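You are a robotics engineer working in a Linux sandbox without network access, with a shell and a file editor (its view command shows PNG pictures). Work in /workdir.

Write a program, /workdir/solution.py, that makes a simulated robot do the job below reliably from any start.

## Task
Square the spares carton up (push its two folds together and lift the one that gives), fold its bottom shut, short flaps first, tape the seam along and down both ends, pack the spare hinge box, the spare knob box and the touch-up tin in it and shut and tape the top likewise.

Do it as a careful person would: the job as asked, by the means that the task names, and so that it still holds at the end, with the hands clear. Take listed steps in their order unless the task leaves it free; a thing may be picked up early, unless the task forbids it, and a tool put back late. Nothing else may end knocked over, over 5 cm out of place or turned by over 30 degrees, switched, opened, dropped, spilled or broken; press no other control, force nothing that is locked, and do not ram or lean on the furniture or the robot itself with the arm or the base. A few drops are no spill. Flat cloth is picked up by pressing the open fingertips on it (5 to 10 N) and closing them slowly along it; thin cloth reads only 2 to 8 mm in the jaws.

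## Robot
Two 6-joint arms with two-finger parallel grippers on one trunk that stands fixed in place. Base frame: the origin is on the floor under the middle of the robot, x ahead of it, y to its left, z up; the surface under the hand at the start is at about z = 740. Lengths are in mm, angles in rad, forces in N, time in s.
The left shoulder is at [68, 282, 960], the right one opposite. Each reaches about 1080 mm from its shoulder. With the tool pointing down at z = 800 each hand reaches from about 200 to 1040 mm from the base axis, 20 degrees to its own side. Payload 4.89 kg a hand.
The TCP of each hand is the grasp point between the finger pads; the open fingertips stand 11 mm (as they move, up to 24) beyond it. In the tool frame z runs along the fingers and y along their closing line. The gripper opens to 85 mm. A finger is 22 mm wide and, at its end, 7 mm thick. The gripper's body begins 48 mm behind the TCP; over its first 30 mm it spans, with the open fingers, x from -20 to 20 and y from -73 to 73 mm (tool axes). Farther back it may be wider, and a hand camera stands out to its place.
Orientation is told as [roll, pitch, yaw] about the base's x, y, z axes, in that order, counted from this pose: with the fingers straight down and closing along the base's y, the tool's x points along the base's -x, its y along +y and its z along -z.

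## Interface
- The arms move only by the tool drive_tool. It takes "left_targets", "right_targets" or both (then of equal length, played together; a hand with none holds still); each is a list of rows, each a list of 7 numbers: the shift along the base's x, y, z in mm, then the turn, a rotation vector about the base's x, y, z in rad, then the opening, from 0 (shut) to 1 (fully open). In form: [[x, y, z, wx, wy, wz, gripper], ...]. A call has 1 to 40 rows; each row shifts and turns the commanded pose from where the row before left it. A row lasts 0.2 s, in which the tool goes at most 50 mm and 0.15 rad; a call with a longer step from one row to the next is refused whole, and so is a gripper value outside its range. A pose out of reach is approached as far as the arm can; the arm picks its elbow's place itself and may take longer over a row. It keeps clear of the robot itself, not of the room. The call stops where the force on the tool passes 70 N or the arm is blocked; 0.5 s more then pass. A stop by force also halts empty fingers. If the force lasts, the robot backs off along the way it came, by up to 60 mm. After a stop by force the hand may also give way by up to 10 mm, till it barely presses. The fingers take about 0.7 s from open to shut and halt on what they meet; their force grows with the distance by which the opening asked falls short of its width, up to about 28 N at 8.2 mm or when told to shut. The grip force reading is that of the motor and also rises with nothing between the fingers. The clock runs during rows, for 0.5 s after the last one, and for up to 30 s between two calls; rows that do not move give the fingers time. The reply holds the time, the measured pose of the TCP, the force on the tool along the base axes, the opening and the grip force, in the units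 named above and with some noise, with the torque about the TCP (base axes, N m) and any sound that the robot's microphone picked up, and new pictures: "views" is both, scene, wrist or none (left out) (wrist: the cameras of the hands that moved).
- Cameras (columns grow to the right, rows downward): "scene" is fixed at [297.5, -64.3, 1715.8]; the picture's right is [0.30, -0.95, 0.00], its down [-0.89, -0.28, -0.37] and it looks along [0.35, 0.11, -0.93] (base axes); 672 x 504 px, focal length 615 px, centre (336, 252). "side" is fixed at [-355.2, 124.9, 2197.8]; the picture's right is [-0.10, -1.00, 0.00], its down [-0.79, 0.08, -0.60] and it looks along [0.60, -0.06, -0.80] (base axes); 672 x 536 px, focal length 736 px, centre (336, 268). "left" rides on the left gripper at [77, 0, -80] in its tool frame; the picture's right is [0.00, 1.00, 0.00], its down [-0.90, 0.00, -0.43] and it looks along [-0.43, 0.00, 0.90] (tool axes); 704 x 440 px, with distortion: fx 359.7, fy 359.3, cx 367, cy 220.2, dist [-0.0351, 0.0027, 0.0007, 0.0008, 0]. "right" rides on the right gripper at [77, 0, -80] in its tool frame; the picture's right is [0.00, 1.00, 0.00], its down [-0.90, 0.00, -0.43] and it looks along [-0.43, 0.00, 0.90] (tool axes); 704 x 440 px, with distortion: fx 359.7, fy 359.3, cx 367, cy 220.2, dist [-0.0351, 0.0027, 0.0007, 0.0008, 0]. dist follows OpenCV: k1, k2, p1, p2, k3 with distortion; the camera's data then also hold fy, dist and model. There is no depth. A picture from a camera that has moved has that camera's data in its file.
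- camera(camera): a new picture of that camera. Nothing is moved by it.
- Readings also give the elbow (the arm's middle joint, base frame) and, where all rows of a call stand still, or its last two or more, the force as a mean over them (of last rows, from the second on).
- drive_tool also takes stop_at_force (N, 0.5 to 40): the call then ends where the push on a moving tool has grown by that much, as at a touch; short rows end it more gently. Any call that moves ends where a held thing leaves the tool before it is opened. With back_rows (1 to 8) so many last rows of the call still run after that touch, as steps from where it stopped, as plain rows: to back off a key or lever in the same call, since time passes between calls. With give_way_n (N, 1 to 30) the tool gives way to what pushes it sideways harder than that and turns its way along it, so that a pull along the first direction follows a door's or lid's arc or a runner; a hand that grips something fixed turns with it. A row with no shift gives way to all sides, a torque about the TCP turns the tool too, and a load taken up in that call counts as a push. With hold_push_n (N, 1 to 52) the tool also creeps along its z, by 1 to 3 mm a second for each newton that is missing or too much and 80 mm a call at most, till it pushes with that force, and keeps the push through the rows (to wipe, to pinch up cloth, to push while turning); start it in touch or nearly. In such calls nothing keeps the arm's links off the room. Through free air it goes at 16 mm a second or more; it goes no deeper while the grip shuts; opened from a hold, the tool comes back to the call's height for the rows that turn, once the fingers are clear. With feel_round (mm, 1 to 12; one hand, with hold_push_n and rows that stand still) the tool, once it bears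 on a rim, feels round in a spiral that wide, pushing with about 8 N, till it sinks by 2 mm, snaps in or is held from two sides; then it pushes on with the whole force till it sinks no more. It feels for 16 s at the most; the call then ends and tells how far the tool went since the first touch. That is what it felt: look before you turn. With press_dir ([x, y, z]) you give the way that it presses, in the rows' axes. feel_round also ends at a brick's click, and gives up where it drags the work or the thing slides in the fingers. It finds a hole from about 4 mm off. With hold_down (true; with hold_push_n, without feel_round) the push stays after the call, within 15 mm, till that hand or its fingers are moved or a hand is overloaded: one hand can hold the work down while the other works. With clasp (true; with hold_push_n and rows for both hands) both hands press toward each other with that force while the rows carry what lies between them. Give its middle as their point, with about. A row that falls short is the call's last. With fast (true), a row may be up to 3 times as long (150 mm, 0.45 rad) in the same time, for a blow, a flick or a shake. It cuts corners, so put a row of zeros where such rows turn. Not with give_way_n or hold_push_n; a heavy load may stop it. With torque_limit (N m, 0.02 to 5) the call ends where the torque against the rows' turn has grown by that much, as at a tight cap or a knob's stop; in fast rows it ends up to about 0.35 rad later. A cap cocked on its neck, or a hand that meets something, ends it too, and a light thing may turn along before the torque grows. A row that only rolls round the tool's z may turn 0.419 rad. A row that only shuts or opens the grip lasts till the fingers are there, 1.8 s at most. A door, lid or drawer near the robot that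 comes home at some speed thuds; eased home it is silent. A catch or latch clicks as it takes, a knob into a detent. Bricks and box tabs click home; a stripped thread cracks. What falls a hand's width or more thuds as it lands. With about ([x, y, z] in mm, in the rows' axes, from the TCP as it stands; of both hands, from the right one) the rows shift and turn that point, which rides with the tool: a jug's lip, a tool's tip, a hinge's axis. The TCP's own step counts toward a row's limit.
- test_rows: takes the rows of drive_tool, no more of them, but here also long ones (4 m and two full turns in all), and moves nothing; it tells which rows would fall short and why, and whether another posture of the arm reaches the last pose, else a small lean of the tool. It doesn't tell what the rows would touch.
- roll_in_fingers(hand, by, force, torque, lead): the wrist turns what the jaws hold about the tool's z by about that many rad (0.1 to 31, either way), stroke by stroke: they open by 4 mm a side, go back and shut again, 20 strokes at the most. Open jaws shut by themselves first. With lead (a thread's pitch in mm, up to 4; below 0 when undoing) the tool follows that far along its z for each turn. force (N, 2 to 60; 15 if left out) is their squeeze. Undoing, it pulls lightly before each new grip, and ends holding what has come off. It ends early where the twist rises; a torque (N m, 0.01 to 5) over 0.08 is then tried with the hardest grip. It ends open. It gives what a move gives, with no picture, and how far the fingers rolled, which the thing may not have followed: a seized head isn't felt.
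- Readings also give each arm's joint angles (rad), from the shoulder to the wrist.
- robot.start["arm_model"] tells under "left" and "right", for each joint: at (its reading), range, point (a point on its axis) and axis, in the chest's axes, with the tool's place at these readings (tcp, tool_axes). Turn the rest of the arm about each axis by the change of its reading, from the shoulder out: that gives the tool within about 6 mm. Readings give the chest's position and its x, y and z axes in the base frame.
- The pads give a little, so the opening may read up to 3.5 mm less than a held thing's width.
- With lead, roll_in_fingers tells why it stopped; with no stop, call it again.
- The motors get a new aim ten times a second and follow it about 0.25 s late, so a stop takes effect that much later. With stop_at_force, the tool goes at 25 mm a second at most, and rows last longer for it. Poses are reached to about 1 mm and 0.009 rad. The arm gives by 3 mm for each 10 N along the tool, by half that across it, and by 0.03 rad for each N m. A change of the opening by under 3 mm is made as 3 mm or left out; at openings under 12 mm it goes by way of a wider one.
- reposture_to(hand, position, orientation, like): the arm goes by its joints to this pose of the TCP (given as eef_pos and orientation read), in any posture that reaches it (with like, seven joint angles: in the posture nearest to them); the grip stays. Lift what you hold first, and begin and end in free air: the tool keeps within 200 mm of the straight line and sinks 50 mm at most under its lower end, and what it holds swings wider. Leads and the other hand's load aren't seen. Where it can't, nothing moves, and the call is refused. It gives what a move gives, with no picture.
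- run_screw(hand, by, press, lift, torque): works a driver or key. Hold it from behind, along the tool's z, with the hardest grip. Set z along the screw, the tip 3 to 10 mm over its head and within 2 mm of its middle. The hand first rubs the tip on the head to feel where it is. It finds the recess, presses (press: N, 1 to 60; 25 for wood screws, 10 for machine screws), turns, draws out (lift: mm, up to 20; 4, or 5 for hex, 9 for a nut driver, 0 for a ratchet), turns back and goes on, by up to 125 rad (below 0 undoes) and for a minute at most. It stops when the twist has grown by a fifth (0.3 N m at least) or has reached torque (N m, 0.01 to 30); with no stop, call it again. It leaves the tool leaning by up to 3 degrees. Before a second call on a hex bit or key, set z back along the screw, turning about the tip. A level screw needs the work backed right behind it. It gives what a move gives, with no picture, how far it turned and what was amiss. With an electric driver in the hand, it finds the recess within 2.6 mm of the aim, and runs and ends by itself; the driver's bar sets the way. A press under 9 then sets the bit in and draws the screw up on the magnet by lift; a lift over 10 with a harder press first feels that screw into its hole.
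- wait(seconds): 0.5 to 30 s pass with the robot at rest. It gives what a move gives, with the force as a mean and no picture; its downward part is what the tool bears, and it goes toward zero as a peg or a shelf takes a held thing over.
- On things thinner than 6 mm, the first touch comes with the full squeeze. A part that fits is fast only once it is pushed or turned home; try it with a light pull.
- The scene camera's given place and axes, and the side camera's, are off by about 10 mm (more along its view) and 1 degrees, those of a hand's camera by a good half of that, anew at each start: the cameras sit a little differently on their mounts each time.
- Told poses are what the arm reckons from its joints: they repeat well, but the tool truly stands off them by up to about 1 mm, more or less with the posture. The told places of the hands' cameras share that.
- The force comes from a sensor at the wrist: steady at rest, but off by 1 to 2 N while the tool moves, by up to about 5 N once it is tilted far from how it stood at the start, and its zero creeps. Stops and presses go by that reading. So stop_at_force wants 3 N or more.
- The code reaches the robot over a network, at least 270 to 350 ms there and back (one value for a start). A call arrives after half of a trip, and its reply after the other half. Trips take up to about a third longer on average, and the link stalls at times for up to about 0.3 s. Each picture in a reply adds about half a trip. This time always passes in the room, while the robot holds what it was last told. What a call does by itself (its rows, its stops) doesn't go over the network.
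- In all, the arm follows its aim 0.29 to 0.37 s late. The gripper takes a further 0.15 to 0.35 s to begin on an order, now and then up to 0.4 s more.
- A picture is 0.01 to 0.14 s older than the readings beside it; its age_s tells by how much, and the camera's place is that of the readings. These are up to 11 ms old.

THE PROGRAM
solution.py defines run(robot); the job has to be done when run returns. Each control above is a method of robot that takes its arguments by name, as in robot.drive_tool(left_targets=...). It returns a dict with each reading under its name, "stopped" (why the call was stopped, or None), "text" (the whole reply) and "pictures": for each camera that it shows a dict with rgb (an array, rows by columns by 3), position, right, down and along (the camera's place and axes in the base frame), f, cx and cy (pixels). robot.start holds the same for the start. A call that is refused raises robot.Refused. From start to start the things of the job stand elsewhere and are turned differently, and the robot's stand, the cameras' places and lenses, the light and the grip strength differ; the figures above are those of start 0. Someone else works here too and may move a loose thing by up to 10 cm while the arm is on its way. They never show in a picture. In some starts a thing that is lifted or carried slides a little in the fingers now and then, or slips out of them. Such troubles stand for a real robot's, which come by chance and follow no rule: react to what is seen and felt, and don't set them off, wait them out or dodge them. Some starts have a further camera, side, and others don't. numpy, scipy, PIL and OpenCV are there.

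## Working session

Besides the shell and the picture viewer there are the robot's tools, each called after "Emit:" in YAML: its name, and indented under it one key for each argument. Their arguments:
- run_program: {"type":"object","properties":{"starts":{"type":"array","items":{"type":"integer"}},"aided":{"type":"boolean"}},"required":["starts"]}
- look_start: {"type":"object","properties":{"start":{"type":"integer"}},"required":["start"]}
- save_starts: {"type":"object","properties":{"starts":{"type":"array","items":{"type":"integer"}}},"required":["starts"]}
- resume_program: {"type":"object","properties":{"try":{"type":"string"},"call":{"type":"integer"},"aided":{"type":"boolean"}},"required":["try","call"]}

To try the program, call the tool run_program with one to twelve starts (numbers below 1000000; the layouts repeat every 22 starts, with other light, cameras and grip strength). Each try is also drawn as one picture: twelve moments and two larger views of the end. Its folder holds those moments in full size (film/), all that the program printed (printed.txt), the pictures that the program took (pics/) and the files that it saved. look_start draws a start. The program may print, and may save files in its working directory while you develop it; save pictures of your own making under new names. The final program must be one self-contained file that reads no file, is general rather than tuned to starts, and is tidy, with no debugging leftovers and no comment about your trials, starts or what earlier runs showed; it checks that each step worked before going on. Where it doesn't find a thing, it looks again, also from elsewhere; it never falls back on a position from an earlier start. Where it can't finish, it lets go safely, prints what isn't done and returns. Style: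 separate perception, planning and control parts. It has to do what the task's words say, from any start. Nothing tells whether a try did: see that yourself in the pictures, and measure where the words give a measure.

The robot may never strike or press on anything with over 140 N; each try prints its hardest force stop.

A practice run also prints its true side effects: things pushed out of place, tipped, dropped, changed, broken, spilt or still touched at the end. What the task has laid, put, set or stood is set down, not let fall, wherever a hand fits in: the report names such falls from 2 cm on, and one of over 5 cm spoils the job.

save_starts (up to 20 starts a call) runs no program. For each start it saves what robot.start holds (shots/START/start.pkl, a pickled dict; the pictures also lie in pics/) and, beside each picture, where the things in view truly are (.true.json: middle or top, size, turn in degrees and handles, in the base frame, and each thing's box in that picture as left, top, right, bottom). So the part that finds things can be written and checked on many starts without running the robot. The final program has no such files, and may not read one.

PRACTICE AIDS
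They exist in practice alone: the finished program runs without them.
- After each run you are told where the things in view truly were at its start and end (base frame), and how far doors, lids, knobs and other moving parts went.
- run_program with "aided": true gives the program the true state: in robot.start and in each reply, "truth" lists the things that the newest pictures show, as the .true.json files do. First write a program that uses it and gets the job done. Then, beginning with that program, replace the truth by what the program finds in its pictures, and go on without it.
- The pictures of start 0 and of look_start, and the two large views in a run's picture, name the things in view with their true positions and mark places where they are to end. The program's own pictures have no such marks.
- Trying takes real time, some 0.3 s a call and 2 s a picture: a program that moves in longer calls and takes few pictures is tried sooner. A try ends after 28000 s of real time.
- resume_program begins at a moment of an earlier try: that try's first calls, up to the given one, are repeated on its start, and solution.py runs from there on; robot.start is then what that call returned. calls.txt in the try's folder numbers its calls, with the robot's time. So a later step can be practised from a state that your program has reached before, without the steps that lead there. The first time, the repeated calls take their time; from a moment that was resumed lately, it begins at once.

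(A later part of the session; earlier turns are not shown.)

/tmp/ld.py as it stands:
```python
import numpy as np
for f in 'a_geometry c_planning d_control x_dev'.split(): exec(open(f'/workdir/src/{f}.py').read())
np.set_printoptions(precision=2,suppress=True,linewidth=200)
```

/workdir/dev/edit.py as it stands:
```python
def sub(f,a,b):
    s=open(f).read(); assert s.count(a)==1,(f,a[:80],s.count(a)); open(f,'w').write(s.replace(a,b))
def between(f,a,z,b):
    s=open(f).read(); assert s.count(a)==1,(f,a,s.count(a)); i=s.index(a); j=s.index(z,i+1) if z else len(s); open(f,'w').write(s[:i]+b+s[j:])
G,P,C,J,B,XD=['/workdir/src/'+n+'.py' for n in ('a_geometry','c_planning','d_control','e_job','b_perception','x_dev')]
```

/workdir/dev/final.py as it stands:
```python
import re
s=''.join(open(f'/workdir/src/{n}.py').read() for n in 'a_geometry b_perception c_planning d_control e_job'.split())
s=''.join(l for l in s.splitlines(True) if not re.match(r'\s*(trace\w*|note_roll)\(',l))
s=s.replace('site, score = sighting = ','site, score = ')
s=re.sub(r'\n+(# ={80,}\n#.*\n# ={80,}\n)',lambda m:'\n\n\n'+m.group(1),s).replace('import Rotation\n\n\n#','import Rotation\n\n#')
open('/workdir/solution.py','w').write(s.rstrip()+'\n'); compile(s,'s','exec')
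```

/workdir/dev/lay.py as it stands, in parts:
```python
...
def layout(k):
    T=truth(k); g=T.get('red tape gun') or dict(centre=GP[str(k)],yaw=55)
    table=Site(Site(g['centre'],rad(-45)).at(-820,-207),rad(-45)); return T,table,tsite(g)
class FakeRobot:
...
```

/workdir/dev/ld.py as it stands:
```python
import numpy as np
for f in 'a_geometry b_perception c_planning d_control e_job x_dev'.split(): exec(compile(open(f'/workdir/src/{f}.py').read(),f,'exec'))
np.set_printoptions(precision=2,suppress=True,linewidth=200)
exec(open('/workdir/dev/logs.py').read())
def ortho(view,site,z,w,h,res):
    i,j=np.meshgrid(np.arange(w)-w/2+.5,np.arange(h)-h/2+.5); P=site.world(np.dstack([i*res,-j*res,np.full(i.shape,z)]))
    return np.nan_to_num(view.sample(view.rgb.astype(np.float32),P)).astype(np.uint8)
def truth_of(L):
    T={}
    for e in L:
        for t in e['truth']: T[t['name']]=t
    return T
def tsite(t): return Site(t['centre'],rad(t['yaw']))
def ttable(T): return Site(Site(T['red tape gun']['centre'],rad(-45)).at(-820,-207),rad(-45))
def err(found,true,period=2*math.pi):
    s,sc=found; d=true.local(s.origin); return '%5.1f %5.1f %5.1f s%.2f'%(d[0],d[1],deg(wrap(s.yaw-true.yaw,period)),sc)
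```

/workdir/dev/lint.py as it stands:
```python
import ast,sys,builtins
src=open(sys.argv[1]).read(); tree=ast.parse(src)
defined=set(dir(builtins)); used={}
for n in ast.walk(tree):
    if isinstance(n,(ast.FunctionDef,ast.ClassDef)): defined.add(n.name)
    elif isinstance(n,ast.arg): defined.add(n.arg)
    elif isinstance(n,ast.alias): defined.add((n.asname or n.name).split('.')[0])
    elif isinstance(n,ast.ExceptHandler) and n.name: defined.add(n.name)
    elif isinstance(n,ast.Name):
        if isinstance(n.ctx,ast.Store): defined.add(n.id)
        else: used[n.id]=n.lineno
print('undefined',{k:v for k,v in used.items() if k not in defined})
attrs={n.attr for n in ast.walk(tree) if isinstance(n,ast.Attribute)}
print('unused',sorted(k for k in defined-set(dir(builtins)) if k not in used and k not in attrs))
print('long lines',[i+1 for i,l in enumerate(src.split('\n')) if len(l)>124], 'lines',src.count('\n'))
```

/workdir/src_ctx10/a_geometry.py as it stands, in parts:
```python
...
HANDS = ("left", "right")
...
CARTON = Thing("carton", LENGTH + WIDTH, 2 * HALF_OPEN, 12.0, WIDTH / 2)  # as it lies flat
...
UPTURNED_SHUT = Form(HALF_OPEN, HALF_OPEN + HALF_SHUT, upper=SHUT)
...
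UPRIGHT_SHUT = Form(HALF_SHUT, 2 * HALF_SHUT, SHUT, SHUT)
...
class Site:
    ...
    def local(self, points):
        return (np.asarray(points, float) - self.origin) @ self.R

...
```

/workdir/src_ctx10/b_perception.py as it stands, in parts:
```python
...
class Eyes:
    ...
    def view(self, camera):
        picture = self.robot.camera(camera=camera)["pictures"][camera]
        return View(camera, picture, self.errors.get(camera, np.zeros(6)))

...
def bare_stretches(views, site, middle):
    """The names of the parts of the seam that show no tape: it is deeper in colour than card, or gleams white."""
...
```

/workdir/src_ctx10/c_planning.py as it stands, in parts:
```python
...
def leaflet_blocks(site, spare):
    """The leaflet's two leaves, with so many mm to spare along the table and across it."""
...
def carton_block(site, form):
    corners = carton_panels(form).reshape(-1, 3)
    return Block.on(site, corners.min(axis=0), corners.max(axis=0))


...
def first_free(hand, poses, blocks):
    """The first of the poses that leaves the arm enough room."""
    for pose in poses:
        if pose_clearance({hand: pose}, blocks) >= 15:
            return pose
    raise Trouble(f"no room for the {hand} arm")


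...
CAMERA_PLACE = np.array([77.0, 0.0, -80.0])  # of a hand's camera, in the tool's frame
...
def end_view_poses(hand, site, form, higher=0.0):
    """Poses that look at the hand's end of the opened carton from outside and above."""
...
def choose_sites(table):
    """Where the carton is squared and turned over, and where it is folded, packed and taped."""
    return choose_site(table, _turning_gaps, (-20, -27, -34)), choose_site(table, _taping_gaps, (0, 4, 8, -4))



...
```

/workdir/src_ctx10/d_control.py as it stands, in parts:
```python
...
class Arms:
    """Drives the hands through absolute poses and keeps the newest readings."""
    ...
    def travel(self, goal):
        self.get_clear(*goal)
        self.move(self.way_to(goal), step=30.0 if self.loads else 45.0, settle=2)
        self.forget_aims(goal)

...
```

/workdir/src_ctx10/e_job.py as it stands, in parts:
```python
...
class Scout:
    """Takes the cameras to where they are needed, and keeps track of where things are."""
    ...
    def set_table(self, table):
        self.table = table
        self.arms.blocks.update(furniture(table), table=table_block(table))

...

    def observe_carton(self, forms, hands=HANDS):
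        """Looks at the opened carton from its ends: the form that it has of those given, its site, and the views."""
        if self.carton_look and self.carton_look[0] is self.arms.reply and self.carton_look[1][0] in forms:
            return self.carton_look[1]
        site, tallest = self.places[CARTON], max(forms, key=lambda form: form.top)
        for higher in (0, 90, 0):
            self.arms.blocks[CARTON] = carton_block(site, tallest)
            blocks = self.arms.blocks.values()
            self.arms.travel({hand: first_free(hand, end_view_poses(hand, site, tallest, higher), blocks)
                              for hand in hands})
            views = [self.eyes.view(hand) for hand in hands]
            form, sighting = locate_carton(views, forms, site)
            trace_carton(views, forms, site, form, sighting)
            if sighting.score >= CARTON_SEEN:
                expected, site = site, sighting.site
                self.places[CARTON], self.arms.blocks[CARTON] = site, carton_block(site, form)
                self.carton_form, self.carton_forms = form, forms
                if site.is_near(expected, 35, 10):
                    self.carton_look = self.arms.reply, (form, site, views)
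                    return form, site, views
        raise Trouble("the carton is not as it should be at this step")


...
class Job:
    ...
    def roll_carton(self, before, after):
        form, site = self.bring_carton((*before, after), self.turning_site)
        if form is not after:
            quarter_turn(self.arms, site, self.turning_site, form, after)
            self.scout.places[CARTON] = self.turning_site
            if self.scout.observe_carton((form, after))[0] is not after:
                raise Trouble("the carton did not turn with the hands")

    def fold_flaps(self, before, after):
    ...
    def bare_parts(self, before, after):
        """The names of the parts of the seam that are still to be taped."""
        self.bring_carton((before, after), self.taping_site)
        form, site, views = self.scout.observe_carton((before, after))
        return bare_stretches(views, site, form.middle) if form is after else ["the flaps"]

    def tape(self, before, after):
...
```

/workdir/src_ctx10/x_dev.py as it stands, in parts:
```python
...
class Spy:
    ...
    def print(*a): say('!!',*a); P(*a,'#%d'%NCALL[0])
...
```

View /workdir/v/a.png

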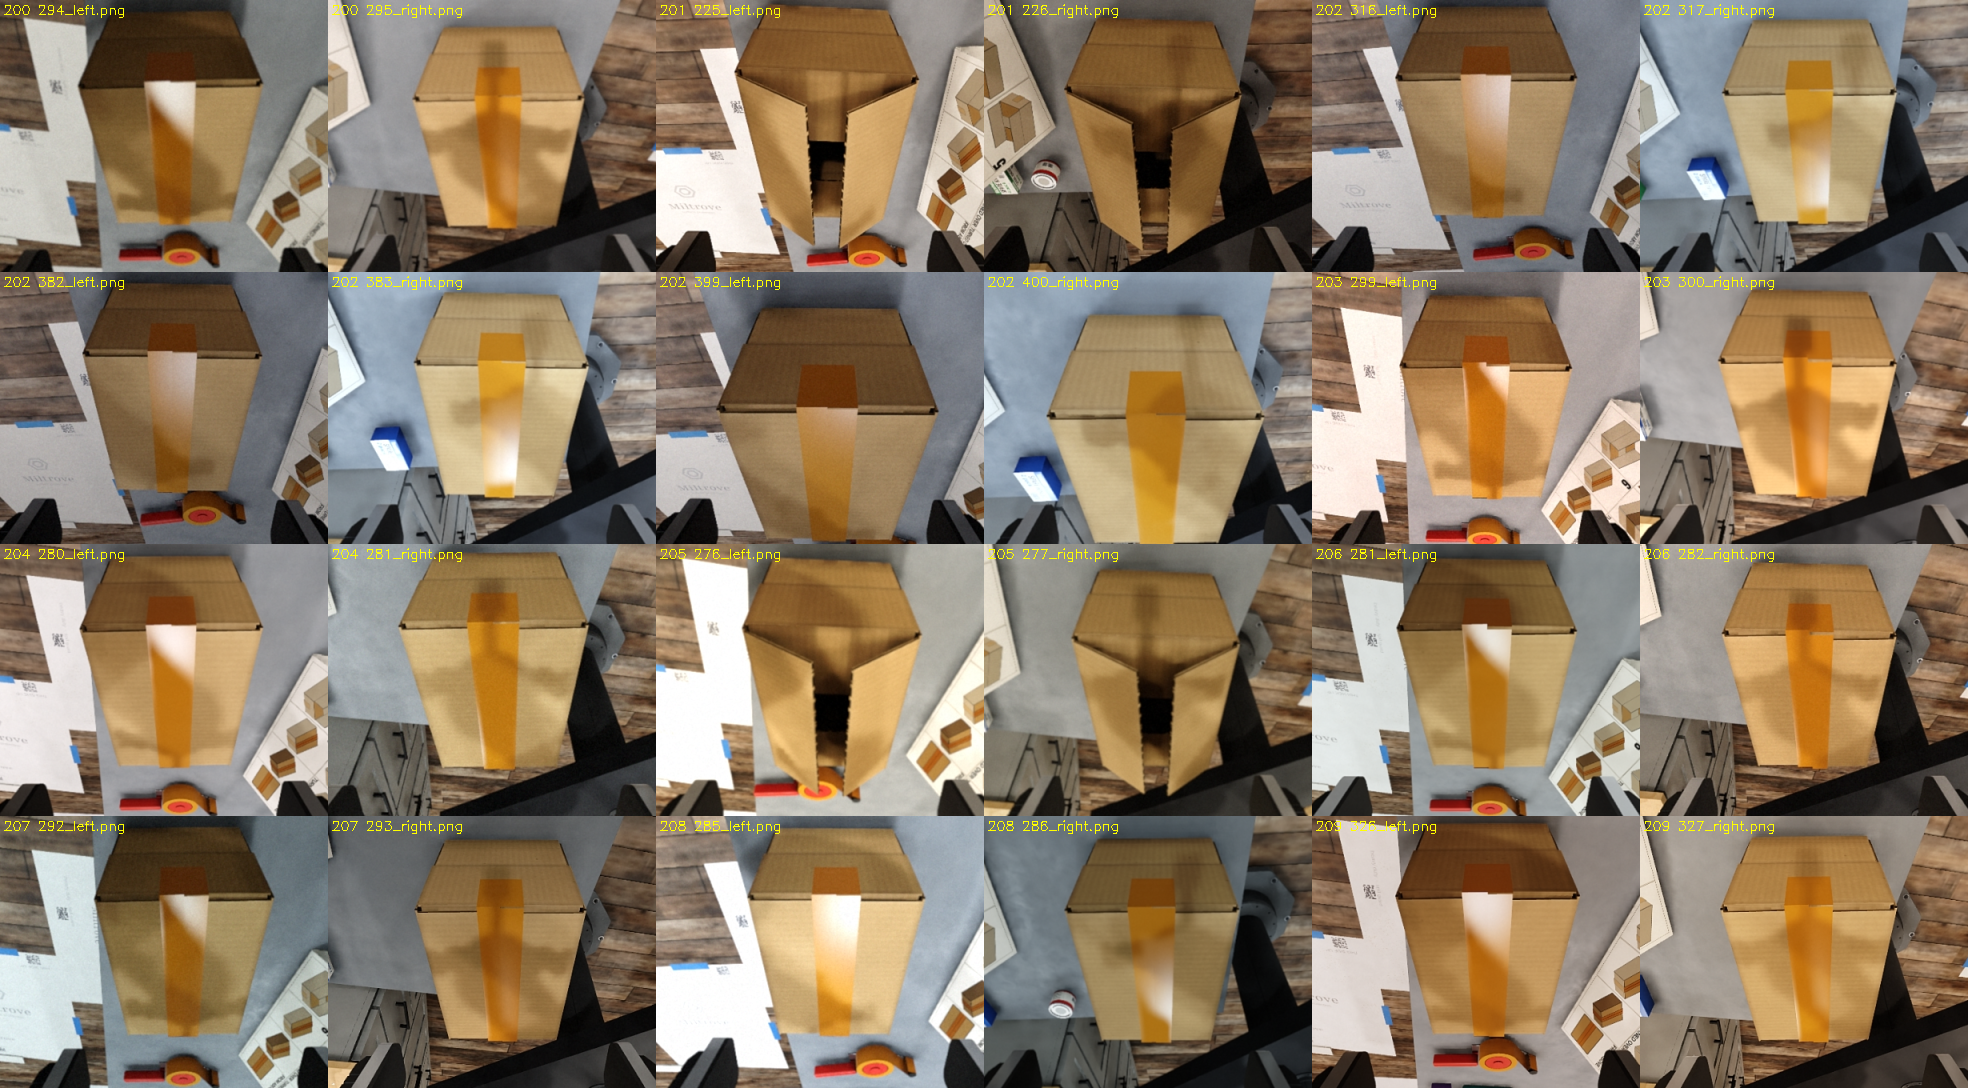

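```bash
cd /workdir; cat > /tmp/e7.py <<'EOF'
exec(open('/workdir/dev/edit.py').read())
sub(J,'''    def observe_carton(self, forms, hands=HANDS):''','''    def end_views(self, site, form, higher, hands=HANDS):
        blocks = self.arms.blocks.values()
        self.arms.travel({hand: first_free(hand, end_view_poses(hand, site, form, higher), blocks) for hand in hands})
        return [self.eyes.view(hand) for hand in hands]

    def observe_carton(self, forms, hands=HANDS):''')
sub(J,'''            blocks = self.arms.blocks.values()
            self.arms.travel({hand: first_free(hand, end_view_poses(hand, site, tallest, higher), blocks)
                              for hand in hands})
            views = [self.eyes.view(hand) for hand in hands]
''','''            views = self.end_views(site, tallest, higher, hands)
''')
sub(J,'''        return bare_stretches(views, site, form.middle) if form is after else ["the flaps"]
''','''        if form is not after:
            return ["the flaps"]
        if bare_stretches(views, site, form.middle):  # where a gleam fades out, tape looks like card
            views = views + self.scout.end_views(site, form, 100)
        return bare_stretches(views, site, form.middle)
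''')
EOF
python3 /tmp/e7.py; cat > /tmp/t44.py <<'EOF'
exec(open('/workdir/dev/lay.py').read())
for k in range(22):
    T,table,gun=layout(k); r=FakeRobot(); arms=Arms(r); sc=Scout(arms,None); sc.set_table(table); A,Bs=choose_sites(table)
    if "carton leaflet" in T: arms.blocks.update(leaflet_blocks(tsite(T["carton leaflet"]),(6,8)))
    sc.eyes=type('E',(),{'view':lambda s,h:arms.aim[h].p+arms.aim[h].R@CAMERA_PLACE})()
    print(k,end=' ')
    for form in (UPTURNED_SHUT,UPRIGHT_SHUT):
        arms.blocks[CARTON]=carton_block(Bs,form)
        for h in (0,100):
            try: print([np.int_(Bs.local(e)-Z*form.top).tolist() for e in sc.end_views(Bs,form,h)],end=' ')
            except Trouble as e: print('TROUBLE',e,end=' ')
    print()
EOF
python3 /tmp/t44.py
```

```text
0 [[-273, 0, 169], [273, 0, 169]] [[-273, 0, 269], [273, 0, 269]] [[-273, 0, 169], [273, 0, 170]] [[-273, 0, 270], [273, 0, 269]] 
1 [[-273, 0, 169], [273, 0, 169]] [[-273, 0, 270], [273, 0, 269]] [[-273, 0, 170], [273, 0, 170]] [[-273, 0, 269], [273, 0, 269]] 
2 [[-273, 0, 169], [273, 0, 169]] [[-273, 0, 269], [273, 0, 269]] [[-273, 0, 170], [273, 0, 170]] [[-273, 0, 270], [273, 0, 270]] 
3 [[-273, 0, 170], [273, 0, 170]] [[-273, 0, 270], [273, 0, 269]] [[-273, 0, 170], [273, 0, 170]] [[-273, 0, 270], [273, 0, 270]] 
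4 [[-273, 0, 170], [273, 0, 170]] [[-273, 0, 269], [273, 0, 270]] [[-273, 0, 170], [273, 0, 169]] [[-273, 0, 269], [273, 0, 270]] 
5 [[-273, 0, 170], [273, 0, 170]] [[-273, 0, 270], [273, 0, 270]] [[-273, 0, 169], [273, 0, 170]] [[-273, 0, 270], [273, 0, 269]] 
6 [[-273, 0, 169], [273, 0, 169]] [[-273, 0, 269], [273, 0, 270]] [[-273, 0, 170], [273, 0, 169]] [[-273, 0, 269], [273, 0, 269]] 
7 [[-273, 0, 170], [273, 0, 169]] [[-273, 0, 270], [273, 0, 269]] [[-273, 0, 169], [273, 0, 169]] [[-273, 0, 269], [273, 0, 270]] 
8 [[-273, 0, 170], [273, 0, 170]] [[-273, 0, 269], [273, 0, 269]] [[-273, 0, 170], [273, 0, 169]] [[-273, 0, 269], [273, 0, 270]] 
9 [[-273, 0, 169], [273, 0, 170]] [[-273, 0, 270], [273, 0, 269]] [[-273, 0, 169], [273, 0, 170]] [[-273, 0, 269], [273, 0, 270]] 
10 [[-273, 0, 170], [273, 0, 169]] [[-273, 0, 269], [273, 0, 270]] [[-273, 0, 169], [273, 0, 170]] [[-273, 0, 270], [273, 0, 270]] 
11 [[-273, 0, 170], [273, 0, 169]] [[-273, 0, 270], [273, 0, 270]] [[-273, 0, 170], [273, 0, 170]] [[-273, 0, 269], [273, 0, 269]] 
12 [[-273, 0, 169], [273, 0, 169]] [[-273, 0, 269], [273, -49, 269]] [[-273, 0, 169], [273, 0, 169]] [[-273, 0, 270], [273, 0, 269]] 
13 [[-273, 0, 169], [273, 0, 170]] [[-273, 0, 270], [273, 0, 269]] [[-273, 0, 169], [273, 0, 169]] [[-273, 0, 269], [273, 0, 269]] 
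14 [[-273, 0, 170], [273, 0, 170]] [[-273, 0, 269], [273, 0, 270]] [[-273, 0, 170], [273, 0, 170]] [[-273, 0, 270], [273, 0, 269]] 
15 [[-273, 0, 169], [273, 0, 169]] [[-273, 0, 269], [273, 0, 269]] [[-273, 0, 170], [273, 0, 169]] [[-273, 0, 269], [273, 0, 269]] 
16 [[-273, 0, 169], [273, 0, 169]] [[-273, 0, 269], [273, 0, 269]] [[-273, 0, 170], [273, 0, 169]] [[-273, 0, 269], [273, 0, 269]] 
17 [[-273, 0, 170], [273, 0, 170]] [[-273, 0, 269], [273, 0, 269]] [[-273, 0, 169], [273, 0, 169]] [[-273, 0, 270], [273, 0, 269]] 
18 [[-273, 0, 169], [273, 0, 170]] [[-273, 0, 269], [273, 0, 269]] [[-273, 0, 169], [273, 0, 169]] [[-273, 0, 270], [273, 0, 269]] 
19 [[-273, 0, 170], [273, 0, 170]] [[-273, 0, 269], [273, 0, 269]] [[-273, 0, 170], [273, 0, 169]] [[-273, 0, 269], [273, 0, 269]] 
20 [[-273, 0, 170], [273, 0, 170]] [[-273, 0, 270], [273, 0, 270]] [[-273, 0, 169], [273, 0, 169]] [[-273, 0, 269], [273, 0, 270]] 
21 [[-273, 0, 170], [273, 0, 170]] [[-273, 0, 270], [273, 0, 269]] [[-273, 0, 169], [273, 0, 169]] [[-273, 0, 269], [273, 0, 269]] 
```

```bash
cd /workdir; python3 dev/final.py && python3 dev/lint.py solution.py; awk 'length>120' solution.py; cp solution.py solution_052.py
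```

```text
undefined {}
unused ['_', '__init__', 'run']
long lines [] lines 2831
```

Emit:
run_program:
  starts: [210,211,212,213,214,215,216,217,218,219]
  aided: false

```text
start 210: the program ran to its end; ended at 1324 s after 481 calls; force stops 0; side effects: none; picture: runs/052_start210/film.png
truly, at the start (base frame, mm): spares carton middle [755.0, -87.0, 742.0], turned -56.0 degrees; spare hinge box middle [656.0, 209.0, 760.0], turned 153.0 degrees; spares carton inside top [718.0, -113.0, 828.0], turned -56.0 degrees; spare knob box middle [605.0, 52.0, 760.0], turned 60.0 degrees; touch-up tin middle [750.0, 133.0, 761.0], turned -92.0 degrees; spares carton left wall middle [735.0, -58.0, 749.0], turned to 2.0 degrees (shut 90.0, open 0.0); spares carton left bottom flap middle [661.0, -109.0, 749.0], turned to 0.0 degrees (shut 90.0, open 0.0); spares carton left top flap middle [810.0, -8.0, 749.0], turned to 0.0 degrees (shut 90.0, open 0.0); spares carton front bottom flap middle [677.0, -140.0, 742.0], turned to 0.0 degrees (shut 90.0, open 0.0); spares carton front top flap middle [833.0, -35.0, 742.0], turned to 0.0 degrees (shut 90.0, open 0.0); spares carton back bottom flap middle [773.0, -281.0, 752.0], turned to 0.0 degrees (shut 90.0, open 0.0); spares carton right bottom flap middle [796.0, -308.0, 745.0], turned to -0.0 degrees (shut 90.0, open 0.0)
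truly, at the end (base frame, mm): spares carton middle [669.0, 75.0, 792.0], turned -37.0 degrees; spare hinge box middle [597.0, -19.0, 763.0], turned -126.0 degrees; spares carton inside top [617.0, 5.0, 748.0], turned -37.0 degrees; spare knob box middle [601.0, -20.0, 803.0], turned 54.0 degrees; touch-up tin middle [647.0, 46.0, 764.0], turned -54.0 degrees
truly, parts that move: spares carton left wall turns from 90 (shut) to 0 (open) degrees: 2 at the start, 2 to 127.7 on the way, 88.9 at the end; spares carton left bottom flap turns from 90 (shut) to 0 (open) degrees: 0 at the start, 0 to 165.1 on the way, 89.7 at the end; spares carton left top flap turns from 90 (shut) to 0 (open) degrees: 0 at the start, 0 to 163.8 on the way, 90 at the end; spares carton front bottom flap turns from 90 (shut) to 0 (open) degrees: 0 at the start, 0 to 90.3 on the way, 90 at the end; spares carton front top flap turns from 90 (shut) to 0 (open) degrees: 0 at the start, 0 to 90.3 on the way, 90.3 at the end; spares carton back bottom flap turns from 90 (shut) to 0 (open) degrees: 0 at the start, 0 to 90.3 on the way, 90 at the end; spares carton right bottom flap turns from 90 (shut) to 0 (open) degrees: -0 at the start, -0 to 164.6 on the way, 89.7 at the end; spares carton back wall turns from 90 (shut) to 0 (open) degrees: 178 at the start, 52.3 to 178 on the way, 91.1 at the end
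The carton is packed, shut and taped.

start 211: the program ran to its end; ended at 1278 s after 476 calls; force stops 0; side effects: none; picture: runs/052_start211/film.png
truly, at the start (base frame, mm): spares carton middle [732.0, -95.0, 742.0], turned -45.0 degrees; spare hinge box middle [470.0, -30.0, 760.0], turned 130.0 degrees; spares carton inside top [700.0, -127.0, 828.0], turned -45.0 degrees; spare knob box middle [610.0, 214.0, 760.0], turned -135.0 degrees; touch-up tin middle [599.0, 45.0, 761.0], turned -177.0 degrees; spares carton back bottom flap middle [786.0, -282.0, 752.0], turned to 0.0 degrees (shut 90.0, open 0.0); spares carton front bottom flap middle [666.0, -162.0, 742.0], turned to 0.0 degrees (shut 90.0, open 0.0); spares carton back wall middle [852.0, -216.0, 752.0], turned to 178.0 degrees (shut 90.0, open 0.0); spares carton left bottom flap middle [643.0, -134.0, 749.0], turned to 0.0 degrees (shut 90.0, open 0.0); spares carton left wall middle [707.0, -71.0, 749.0], turned to 2.0 degrees (shut 90.0, open 0.0); spares carton left top flap middle [771.0, -7.0, 749.0], turned to 0.0 degrees (shut 90.0, open 0.0); spares carton back top flap middle [918.0, -149.0, 752.0], turned to 0.0 degrees (shut 90.0, open 0.0); spares carton front top flap middle [798.0, -29.0, 742.0], turned to 0.0 degrees (shut 90.0, open 0.0); carton leaflet middle [996.0, 49.0, 873.0], turned -45.0 degrees
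truly, at the end (base frame, mm): spares carton middle [656.0, 19.0, 792.0], turned -37.0 degrees; spare hinge box middle [582.0, -75.0, 763.0], turned 53.0 degrees; spares carton inside top [603.0, -50.0, 748.0], turned -37.0 degrees; spare knob box middle [583.0, -75.0, 803.0], turned 53.0 degrees; touch-up tin middle [633.0, -9.0, 764.0], turned -79.0 degrees
truly, parts that move: spares carton back bottom flap turns from 90 (shut) to 0 (open) degrees: 0 at the start, 0 to 90.3 on the way, 90 at the end; spares carton front bottom flap turns from 90 (shut) to 0 (open) degrees: 0 at the start, 0 to 90.3 on the way, 90 at the end; spares carton back wall turns from 90 (shut) to 0 (open) degrees: 178 at the start, 52 to 178 on the way, 91.2 at the end; spares carton left bottom flap turns from 90 (shut) to 0 (open) degrees: 0 at the start, 0 to 165.2 on the way, 89.7 at the end; spares carton left wall turns from 90 (shut) to 0 (open) degrees: 2 at the start, 2 to 128 on the way, 88.8 at the end; spares carton left top flap turns from 90 (shut) to 0 (open) degrees: 0 at the start, 0 to 165.6 on the way, 90 at the end; spares carton back top flap turns from 90 (shut) to 0 (open) degrees: 0 at the start, 0 to 90.3 on the way, 90.1 at the end; spares carton front top flap turns from 90 (shut) to 0 (open) degrees: 0 at the start, 0 to 90.3 on the way, 90.3 at the end
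The carton is packed, shut and taped.

start 212: the program ran to its end; ended at 1457 s after 524 calls; force stops 0; side effects: none; picture: runs/052_start212/film.png
truly, at the start (base frame, mm): spares carton middle [691.0, -179.0, 742.0], turned -33.0 degrees; spare hinge box middle [509.0, 17.0, 760.0], turned -177.0 degrees; spares carton inside top [667.0, -217.0, 828.0], turned -33.0 degrees; spare knob box middle [567.0, 205.0, 760.0], turned 119.0 degrees; touch-up tin middle [642.0, 76.0, 761.0], turned 158.0 degrees; spares carton left bottom flap middle [612.0, -235.0, 749.0], turned to 0.0 degrees (shut 90.0, open 0.0); spares carton front bottom flap middle [640.0, -258.0, 742.0], turned to 0.0 degrees (shut 90.0, open 0.0); spares carton left wall middle [661.0, -160.0, 749.0], turned to 2.0 degrees (shut 90.0, open 0.0); spares carton back bottom flap middle [782.0, -350.0, 752.0], turned to 0.0 degrees (shut 90.0, open 0.0); spares carton back wall middle [833.0, -272.0, 752.0], turned to 178.0 degrees (shut 90.0, open 0.0); spares carton left top flap middle [710.0, -85.0, 749.0], turned to 0.0 degrees (shut 90.0, open 0.0); spares carton front top flap middle [742.0, -100.0, 742.0], turned to 0.0 degrees (shut 90.0, open 0.0); spares carton back top flap middle [884.0, -193.0, 752.0], turned to 0.0 degrees (shut 90.0, open 0.0)
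truly, at the end (base frame, mm): spares carton middle [653.0, 20.0, 792.0], turned -37.0 degrees; spare hinge box middle [581.0, -75.0, 763.0], turned 53.0 degrees; spares carton inside top [600.0, -49.0, 748.0], turned -37.0 degrees; spare knob box middle [582.0, -74.0, 803.0], turned 52.0 degrees; touch-up tin middle [634.0, -10.0, 764.0], turned -135.0 degrees
truly, parts that move: spares carton left bottom flap turns from 90 (shut) to 0 (open) degrees: 0 at the start, 0 to 163.2 on the way, 89.7 at the end; spares carton front bottom flap turns from 90 (shut) to 0 (open) degrees: 0 at the start, 0 to 90.3 on the way, 90 at the end; spares carton left wall turns from 90 (shut) to 0 (open) degrees: 2 at the start, 2 to 128.9 on the way, 88.2 at the end; spares carton back bottom flap turns from 90 (shut) to 0 (open) degrees: 0 at the start, 0 to 90.3 on the way, 90 at the end; spares carton back wall turns from 90 (shut) to 0 (open) degrees: 178 at the start, 51.1 to 178 on the way, 91.8 at the end; spares carton left top flap turns from 90 (shut) to 0 (open) degrees: 0 at the start, 0 to 166.2 on the way, 90.6 at the end; spares carton front top flap turns from 90 (shut) to 0 (open) degrees: 0 at the start, 0 to 90.3 on the way, 90.3 at the end; spares carton back top flap turns from 90 (shut) to 0 (open) degrees: 0 at the start, -0.1 to 90.3 on the way, 90.2 at the end
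Trouble in the step 'clear the working space': a held thing left the fingers.
Trouble in the step 'tape its bottom': a held thing left the fingers.
The carton is packed, shut and taped.

start 213: the program ran to its end; ended at 1611 s after 574 calls; force stops 0; side effects: none; picture: runs/052_start213/film.png
truly, at the start (base frame, mm): spares carton middle [780.0, -153.0, 742.0], turned -60.0 degrees; spare hinge box middle [750.0, 135.0, 760.0], turned 69.0 degrees; spares carton inside top [742.0, -176.0, 828.0], turned -60.0 degrees; spare knob box middle [529.0, 77.0, 760.0], turned 148.0 degrees; touch-up tin middle [592.0, -27.0, 761.0], turned -39.0 degrees; spares carton back bottom flap middle [784.0, -347.0, 752.0], turned to 0.0 degrees (shut 90.0, open 0.0); spares carton front bottom flap middle [699.0, -201.0, 742.0], turned to 0.0 degrees (shut 90.0, open 0.0); spares carton left bottom flap middle [685.0, -168.0, 749.0], turned to 0.0 degrees (shut 90.0, open 0.0); spares carton back wall middle [866.0, -300.0, 752.0], turned to 178.0 degrees (shut 90.0, open 0.0); spares carton left wall middle [763.0, -123.0, 749.0], turned to 2.0 degrees (shut 90.0, open 0.0); spares carton back top flap middle [947.0, -253.0, 752.0], turned to 0.0 degrees (shut 90.0, open 0.0); spares carton front top flap middle [861.0, -106.0, 742.0], turned to 0.0 degrees (shut 90.0, open 0.0); spares carton left top flap middle [840.0, -78.0, 749.0], turned to 0.0 degrees (shut 90.0, open 0.0)
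truly, at the end (base frame, mm): spares carton middle [625.0, 45.0, 792.0], turned -36.0 degrees; spare hinge box middle [554.0, -54.0, 763.0], turned -125.0 degrees; spares carton inside top [574.0, -26.0, 748.0], turned -36.0 degrees; spare knob box middle [554.0, -55.0, 803.0], turned 55.0 degrees; touch-up tin middle [605.0, 15.0, 764.0], turned 0.0 degrees
truly, parts that move: spares carton back bottom flap turns from 90 (shut) to 0 (open) degrees: 0 at the start, 0 to 90.3 on the way, 90 at the end; spares carton front bottom flap turns from 90 (shut) to 0 (open) degrees: 0 at the start, 0 to 90.3 on the way, 90 at the end; spares carton left bottom flap turns from 90 (shut) to 0 (open) degrees: 0 at the start, 0 to 161.9 on the way, 89.7 at the end; spares carton back wall turns from 90 (shut) to 0 (open) degrees: 178 at the start, 51.7 to 178 on the way, 91 at the end; spares carton left wall turns from 90 (shut) to 0 (open) degrees: 2 at the start, 2 to 128.3 on the way, 89 at the end; spares carton back top flap turns from 90 (shut) to 0 (open) degrees: 0 at the start, -0.3 to 90.3 on the way, 90.1 at the end; spares carton front top flap turns from 90 (shut) to 0 (open) degrees: 0 at the start, 0 to 90.3 on the way, 90.3 at the end; spares carton left top flap turns from 90 (shut) to 0 (open) degrees: 0 at the start, 0 to 164.6 on the way, 90 at the end
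Trouble in the step 'clear the working space': a held thing left the fingers.
Trouble in the step 'tape its top': a held thing left the fingers.
The carton is packed, shut and taped.

start 214: the program ran to its end; ended at 1303 s after 490 calls; force stops 0; side effects: none; picture: runs/052_start214/film.png
truly, at the start (base frame, mm): spares carton middle [721.0, -267.0, 742.0], turned -45.0 degrees; spare hinge box middle [527.0, -114.0, 760.0], turned 103.0 degrees; spares carton inside top [690.0, -299.0, 828.0], turned -45.0 degrees; spare knob box middle [607.0, -5.0, 760.0], turned 142.0 degrees; touch-up tin middle [728.0, 52.0, 761.0], turned 46.0 degrees; spares carton left bottom flap middle [633.0, -306.0, 749.0], turned to 0.0 degrees (shut 90.0, open 0.0); spares carton front bottom flap middle [656.0, -334.0, 742.0], turned to 0.0 degrees (shut 90.0, open 0.0); spares carton left wall middle [696.0, -242.0, 749.0], turned to 2.0 degrees (shut 90.0, open 0.0); spares carton back bottom flap middle [776.0, -453.0, 752.0], turned to 0.0 degrees (shut 90.0, open 0.0); spares carton right bottom flap middle [804.0, -475.0, 745.0], turned to -0.0 degrees (shut 90.0, open 0.0); spares carton left top flap middle [760.0, -178.0, 749.0], turned to 0.0 degrees (shut 90.0, open 0.0); spares carton back wall middle [842.0, -386.0, 752.0], turned to 178.0 degrees (shut 90.0, open 0.0); spares carton front top flap middle [787.0, -200.0, 742.0], turned to 0.0 degrees (shut 90.0, open 0.0); spares carton right wall middle [867.0, -411.0, 745.0], turned to 2.0 degrees (shut 90.0, open 0.0)
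truly, at the end (base frame, mm): spares carton middle [632.0, -26.0, 792.0], turned -36.0 degrees; spare hinge box middle [561.0, -122.0, 763.0], turned 54.0 degrees; spares carton inside top [581.0, -96.0, 748.0], turned -36.0 degrees; spare knob box middle [563.0, -120.0, 803.0], turned 54.0 degrees; touch-up tin middle [611.0, -54.0, 764.0], turned 86.0 degrees; right bar cabinet top drawer middle [568.0, 643.0, 767.0], slid to 0.0 (shut 0.0, open 460.0)
truly, parts that move: spares carton left bottom flap turns from 90 (shut) to 0 (open) degrees: 0 at the start, 0 to 163.9 on the way, 89.7 at the end; spares carton front bottom flap turns from 90 (shut) to 0 (open) degrees: 0 at the start, 0 to 90.3 on the way, 90 at the end; spares carton left wall turns from 90 (shut) to 0 (open) degrees: 2 at the start, 2 to 127.6 on the way, 89.3 at the end; spares carton back bottom flap turns from 90 (shut) to 0 (open) degrees: 0 at the start, 0 to 90.3 on the way, 90 at the end; spares carton right bottom flap turns from 90 (shut) to 0 (open) degrees: -0 at the start, -0 to 163.3 on the way, 89.7 at the end; spares carton left top flap turns from 90 (shut) to 0 (open) degrees: 0 at the start, 0 to 166.7 on the way, 90.6 at the end; spares carton back wall turns from 90 (shut) to 0 (open) degrees: 178 at the start, 52.4 to 178 on the way, 90.7 at the end; spares carton front top flap turns from 90 (shut) to 0 (open) degrees: 0 at the start, 0 to 90.3 on the way, 90.3 at the end
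The carton is packed, shut and taped.

start 215: the program ran to its end; ended at 1300 s after 478 calls; force stops 0; side effects: none; picture: runs/052_start215/film.png
truly, at the start (base frame, mm): spares carton middle [767.0, -131.0, 742.0], turned -45.0 degrees; spare hinge box middle [539.0, -69.0, 760.0], turned 27.0 degrees; spares carton inside top [736.0, -162.0, 828.0], turned -45.0 degrees; spare knob box middle [619.0, 11.0, 760.0], turned 145.0 degrees; touch-up tin middle [629.0, 192.0, 761.0], turned -15.0 degrees; spares carton left bottom flap middle [679.0, -170.0, 749.0], turned to 0.0 degrees (shut 90.0, open 0.0); spares carton front bottom flap middle [701.0, -197.0, 742.0], turned to 0.0 degrees (shut 90.0, open 0.0); spares carton left top flap middle [806.0, -42.0, 749.0], turned to 0.0 degrees (shut 90.0, open 0.0); spares carton left wall middle [742.0, -106.0, 749.0], turned to 2.0 degrees (shut 90.0, open 0.0); spares carton front top flap middle [834.0, -64.0, 742.0], turned to 0.0 degrees (shut 90.0, open 0.0); spares carton back bottom flap middle [821.0, -317.0, 752.0], turned to 0.0 degrees (shut 90.0, open 0.0)
truly, at the end (base frame, mm): spares carton middle [634.0, 40.0, 792.0], turned -37.0 degrees; spare hinge box middle [562.0, -54.0, 763.0], turned -127.0 degrees; spares carton inside top [582.0, -30.0, 748.0], turned -37.0 degrees; spare knob box middle [563.0, -53.0, 803.0], turned -127.0 degrees; touch-up tin middle [612.0, 12.0, 764.0], turned 24.0 degrees
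truly, parts that move: spares carton left bottom flap turns from 90 (shut) to 0 (open) degrees: 0 at the start, 0 to 162.9 on the way, 89.7 at the end; spares carton front bottom flap turns from 90 (shut) to 0 (open) degrees: 0 at the start, 0 to 90.3 on the way, 90 at the end; spares carton left top flap turns from 90 (shut) to 0 (open) degrees: 0 at the start, 0 to 164 on the way, 90 at the end; spares carton left wall turns from 90 (shut) to 0 (open) degrees: 2 at the start, 2 to 128.6 on the way, 89.6 at the end; spares carton front top flap turns from 90 (shut) to 0 (open) degrees: 0 at the start, -0.3 to 90.3 on the way, 90.3 at the end; spares carton back bottom flap turns from 90 (shut) to 0 (open) degrees: 0 at the start, 0 to 90.3 on the way, 90 at the end; spares carton back wall turns from 90 (shut) to 0 (open) degrees: 178 at the start, 51.4 to 178 on the way, 90.4 at the end; spares carton back top flap turns from 90 (shut) to 0 (open) degrees: 0 at the start, 0 to 90.3 on the way, 90.1 at the end
The carton is packed, shut and taped.

start 216: the program ran to its end; ended at 1311 s after 489 calls; force stops 0; side effects: none; picture: runs/052_start216/film.png
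truly, at the start (base frame, mm): spares carton middle [679.0, -196.0, 742.0], turned -38.0 degrees; spare hinge box middle [687.0, 110.0, 760.0], turned -47.0 degrees; spares carton inside top [652.0, -231.0, 828.0], turned -38.0 degrees; spare knob box middle [541.0, 41.0, 760.0], turned -96.0 degrees; touch-up tin middle [466.0, -71.0, 761.0], turned 45.0 degrees; spares carton front bottom flap middle [621.0, -270.0, 742.0], turned to 0.0 degrees (shut 90.0, open 0.0); spares carton left bottom flap middle [596.0, -245.0, 749.0], turned to 0.0 degrees (shut 90.0, open 0.0); spares carton back bottom flap middle [755.0, -374.0, 752.0], turned to 0.0 degrees (shut 90.0, open 0.0); spares carton left wall middle [651.0, -174.0, 749.0], turned to 2.0 degrees (shut 90.0, open 0.0); spares carton back wall middle [813.0, -300.0, 752.0], turned to 178.0 degrees (shut 90.0, open 0.0); spares carton left top flap middle [707.0, -103.0, 749.0], turned to 0.0 degrees (shut 90.0, open 0.0); spares carton front top flap middle [737.0, -122.0, 742.0], turned to 0.0 degrees (shut 90.0, open 0.0); spares carton back top flap middle [871.0, -226.0, 752.0], turned to 0.0 degrees (shut 90.0, open 0.0)
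truly, at the end (base frame, mm): spares carton middle [636.0, 41.0, 792.0], turned -37.0 degrees; spare hinge box middle [562.0, -52.0, 763.0], turned -126.0 degrees; spares carton inside top [584.0, -28.0, 748.0], turned -37.0 degrees; spare knob box middle [564.0, -51.0, 803.0], turned -126.0 degrees; touch-up tin middle [614.0, 13.0, 764.0], turned 116.0 degrees
truly, parts that move: spares carton front bottom flap turns from 90 (shut) to 0 (open) degrees: 0 at the start, 0 to 90.3 on the way, 90 at the end; spares carton left bottom flap turns from 90 (shut) to 0 (open) degrees: 0 at the start, 0 to 163.5 on the way, 89.7 at the end; spares carton back bottom flap turns from 90 (shut) to 0 (open) degrees: 0 at the start, 0 to 90.3 on the way, 90 at the end; spares carton left wall turns from 90 (shut) to 0 (open) degrees: 2 at the start, 2 to 127.9 on the way, 89.3 at the end; spares carton back wall turns from 90 (shut) to 0 (open) degrees: 178 at the start, 52.1 to 178 on the way, 90.7 at the end; spares carton left top flap turns from 90 (shut) to 0 (open) degrees: 0 at the start, 0 to 165.2 on the way, 90 at the end; spares carton front top flap turns from 90 (shut) to 0 (open) degrees: 0 at the start, 0 to 90.3 on the way, 90.3 at the end; spares carton back top flap turns from 90 (shut) to 0 (open) degrees: 0 at the start, 0 to 90.3 on the way, 90.2 at the end
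The carton is packed, shut and taped.

start 217: the program ran to its end; ended at 1522 s after 541 calls; force stops 0; side effects: none; picture: runs/052_start217/film.png
truly, at the start (base frame, mm): spares carton middle [725.0, -196.0, 742.0], turned -31.0 degrees; spare hinge box middle [559.0, -52.0, 760.0], turned 135.0 degrees; spares carton inside top [703.0, -234.0, 828.0], turned -31.0 degrees; spare knob box middle [613.0, 51.0, 760.0], turned -45.0 degrees; touch-up tin middle [799.0, 3.0, 761.0], turned -61.0 degrees; spares carton left bottom flap middle [649.0, -255.0, 749.0], turned to 0.0 degrees (shut 90.0, open 0.0); spares carton front bottom flap middle [677.0, -277.0, 742.0], turned to 0.0 degrees (shut 90.0, open 0.0); spares carton left wall middle [695.0, -178.0, 749.0], turned to 2.0 degrees (shut 90.0, open 0.0); spares carton left top flap middle [741.0, -101.0, 749.0], turned to 0.0 degrees (shut 90.0, open 0.0); carton leaflet middle [1000.0, 76.0, 873.0], turned -44.0 degrees; spares carton front top flap middle [773.0, -116.0, 742.0], turned to 0.0 degrees (shut 90.0, open 0.0); spares carton back bottom flap middle [823.0, -364.0, 752.0], turned to 0.0 degrees (shut 90.0, open 0.0); spares carton back wall middle [871.0, -283.0, 752.0], turned to 178.0 degrees (shut 90.0, open 0.0)
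truly, at the end (base frame, mm): spares carton middle [630.0, 41.0, 792.0], turned -37.0 degrees; spare hinge box middle [562.0, -53.0, 763.0], turned 51.0 degrees; spares carton inside top [578.0, -28.0, 748.0], turned -37.0 degrees; spare knob box middle [561.0, -53.0, 803.0], turned -128.0 degrees; touch-up tin middle [613.0, 11.0, 764.0], turned 7.0 degrees
truly, parts that move: spares carton left bottom flap turns from 90 (shut) to 0 (open) degrees: 0 at the start, 0 to 165.7 on the way, 89.7 at the end; spares carton front bottom flap turns from 90 (shut) to 0 (open) degrees: 0 at the start, 0 to 90.3 on the way, 90 at the end; spares carton left wall turns from 90 (shut) to 0 (open) degrees: 2 at the start, 2 to 127.2 on the way, 88 at the end; spares carton left top flap turns from 90 (shut) to 0 (open) degrees: 0 at the start, 0 to 161.9 on the way, 90 at the end; spares carton front top flap turns from 90 (shut) to 0 (open) degrees: 0 at the start, 0 to 90.3 on the way, 90.3 at the end; spares carton back bottom flap turns from 90 (shut) to 0 (open) degrees: 0 at the start, 0 to 90.3 on the way, 90 at the end; spares carton back wall turns from 90 (shut) to 0 (open) degrees: 178 at the start, 52.8 to 178 on the way, 92 at the end; spares carton back top flap turns from 90 (shut) to 0 (open) degrees: 0 at the start, 0 to 90.3 on the way, 90.2 at the end
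Trouble in the step 'clear the working space': the touch-up tin is not between the fingers.
Trouble in the step 'clear the working space': a held thing left the fingers.
The carton is packed, shut and taped.

start 218: the program ran to its end; ended at 1313 s after 473 calls; force stops 0; side effects: none; picture: runs/052_start218/film.png
truly, at the start (base frame, mm): spares carton middle [713.0, -145.0, 742.0], turned -59.0 degrees; spare hinge box middle [428.0, -64.0, 760.0], turned -6.0 degrees; spares carton inside top [675.0, -168.0, 828.0], turned -59.0 degrees; spare knob box middle [487.0, 101.0, 760.0], turned 45.0 degrees; touch-up tin middle [627.0, 162.0, 761.0], turned 69.0 degrees; spares carton back bottom flap middle [720.0, -339.0, 752.0], turned to 0.0 degrees (shut 90.0, open 0.0); spares carton back wall middle [800.0, -290.0, 752.0], turned to 178.0 degrees (shut 90.0, open 0.0); spares carton front bottom flap middle [632.0, -193.0, 742.0], turned to 0.0 degrees (shut 90.0, open 0.0); spares carton back top flap middle [881.0, -242.0, 752.0], turned to 0.0 degrees (shut 90.0, open 0.0); spares carton left bottom flap middle [618.0, -161.0, 749.0], turned to 0.0 degrees (shut 90.0, open 0.0); spares carton left wall middle [695.0, -115.0, 749.0], turned to 2.0 degrees (shut 90.0, open 0.0); red tape gun middle [1011.0, -433.0, 769.0], turned 55.0 degrees; spares carton front top flap middle [793.0, -96.0, 742.0], turned to 0.0 degrees (shut 90.0, open 0.0); spares carton left top flap middle [772.0, -68.0, 749.0], turned to 0.0 degrees (shut 90.0, open 0.0)
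truly, at the end (base frame, mm): spares carton middle [650.0, -33.0, 792.0], turned -47.0 degrees; spare hinge box middle [564.0, -117.0, 763.0], turned -136.0 degrees; spares carton inside top [586.0, -93.0, 748.0], turned -47.0 degrees; spare knob box middle [564.0, -115.0, 803.0], turned -136.0 degrees; touch-up tin middle [623.0, -57.0, 764.0], turned 130.0 degrees
truly, parts that move: spares carton back bottom flap turns from 90 (shut) to 0 (open) degrees: 0 at the start, 0 to 90.3 on the way, 90 at the end; spares carton back wall turns from 90 (shut) to 0 (open) degrees: 178 at the start, 51.9 to 178 on the way, 90.8 at the end; spares carton front bottom flap turns from 90 (shut) to 0 (open) degrees: 0 at the start, 0 to 90.3 on the way, 90 at the end; spares carton back top flap turns from 90 (shut) to 0 (open) degrees: 0 at the start, 0 to 90.3 on the way, 90.2 at the end; spares carton left bottom flap turns from 90 (shut) to 0 (open) degrees: 0 at the start, 0 to 161.3 on the way, 89.7 at the end; spares carton left wall turns from 90 (shut) to 0 (open) degrees: 2 at the start, 2 to 128.1 on the way, 89.2 at the end; spares carton front top flap turns from 90 (shut) to 0 (open) degrees: 0 at the start, 0 to 90.3 on the way, 90.3 at the end; spares carton left top flap turns from 90 (shut) to 0 (open) degrees: 0 at the start, 0 to 163.7 on the way, 90 at the end
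The carton is packed, shut and taped.

start 219: the program ran to its end; ended at 1480 s after 537 calls; force stops 0; side effects: none; picture: runs/052_start219/film.png
truly, at the start (base frame, mm): spares carton middle [781.0, -109.0, 742.0], turned -45.0 degrees; spare hinge box middle [542.0, -15.0, 760.0], turned 33.0 degrees; spares carton inside top [750.0, -141.0, 828.0], turned -45.0 degrees; spare knob box middle [586.0, 193.0, 760.0], turned 154.0 degrees; touch-up tin middle [669.0, 122.0, 761.0], turned -83.0 degrees; spares carton front bottom flap middle [715.0, -175.0, 742.0], turned to 0.0 degrees (shut 90.0, open 0.0); spares carton left bottom flap middle [693.0, -147.0, 749.0], turned to 0.0 degrees (shut 90.0, open 0.0); spares carton back bottom flap middle [834.0, -296.0, 752.0], turned to 0.0 degrees (shut 90.0, open 0.0); spares carton right bottom flap middle [861.0, -318.0, 745.0], turned to -0.0 degrees (shut 90.0, open 0.0); spares carton left wall middle [757.0, -84.0, 749.0], turned to 2.0 degrees (shut 90.0, open 0.0); spares carton back wall middle [901.0, -230.0, 752.0], turned to 178.0 degrees (shut 90.0, open 0.0); spares carton right wall middle [925.0, -255.0, 745.0], turned to 2.0 degrees (shut 90.0, open 0.0); spares carton left top flap middle [821.0, -21.0, 749.0], turned to 0.0 degrees (shut 90.0, open 0.0); spares carton front top flap middle [848.0, -43.0, 742.0], turned to 0.0 degrees (shut 90.0, open 0.0); spares carton back top flap middle [967.0, -164.0, 752.0], turned to 0.0 degrees (shut 90.0, open 0.0); spares carton right top flap middle [989.0, -192.0, 745.0], turned to -0.0 degrees (shut 90.0, open 0.0)
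truly, at the end (base frame, mm): spares carton middle [653.0, 22.0, 792.0], turned -37.0 degrees; spare hinge box middle [582.0, -73.0, 763.0], turned -126.0 degrees; spares carton inside top [601.0, -48.0, 748.0], turned -37.0 degrees; spare knob box middle [583.0, -73.0, 803.0], turned 54.0 degrees; touch-up tin middle [633.0, -5.0, 764.0], turned 100.0 degrees
truly, parts that move: spares carton front bottom flap turns from 90 (shut) to 0 (open) degrees: 0 at the start, 0 to 90.3 on the way, 90 at the end; spares carton left bottom flap turns from 90 (shut) to 0 (open) degrees: 0 at the start, 0 to 163.3 on the way, 89.7 at the end; spares carton back bottom flap turns from 90 (shut) to 0 (open) degrees: 0 at the start, 0 to 90.3 on the way, 90 at the end; spares carton right bottom flap turns from 90 (shut) to 0 (open) degrees: -0 at the start, -0 to 164.4 on the way, 89.7 at the end; spares carton left wall turns from 90 (shut) to 0 (open) degrees: 2 at the start, 2 to 128.5 on the way, 89.2 at the end; spares carton back wall turns from 90 (shut) to 0 (open) degrees: 178 at the start, 51.5 to 178 on the way, 90.8 at the end; spares carton right wall turns from 90 (shut) to 0 (open) degrees: 2 at the start, 2 to 128.5 on the way, 89.2 at the end; spares carton left top flap turns from 90 (shut) to 0 (open) degrees: 0 at the start, 0 to 163.6 on the way, 90 at the end
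Trouble in the step 'square the carton up': a hand met something on its way in.
Trouble in the step 'pack the spare hinge box': a held thing left the fingers.
Trouble in the step 'pack the touch-up tin': a held thing left the fingers.
The carton is packed, shut and taped.
```

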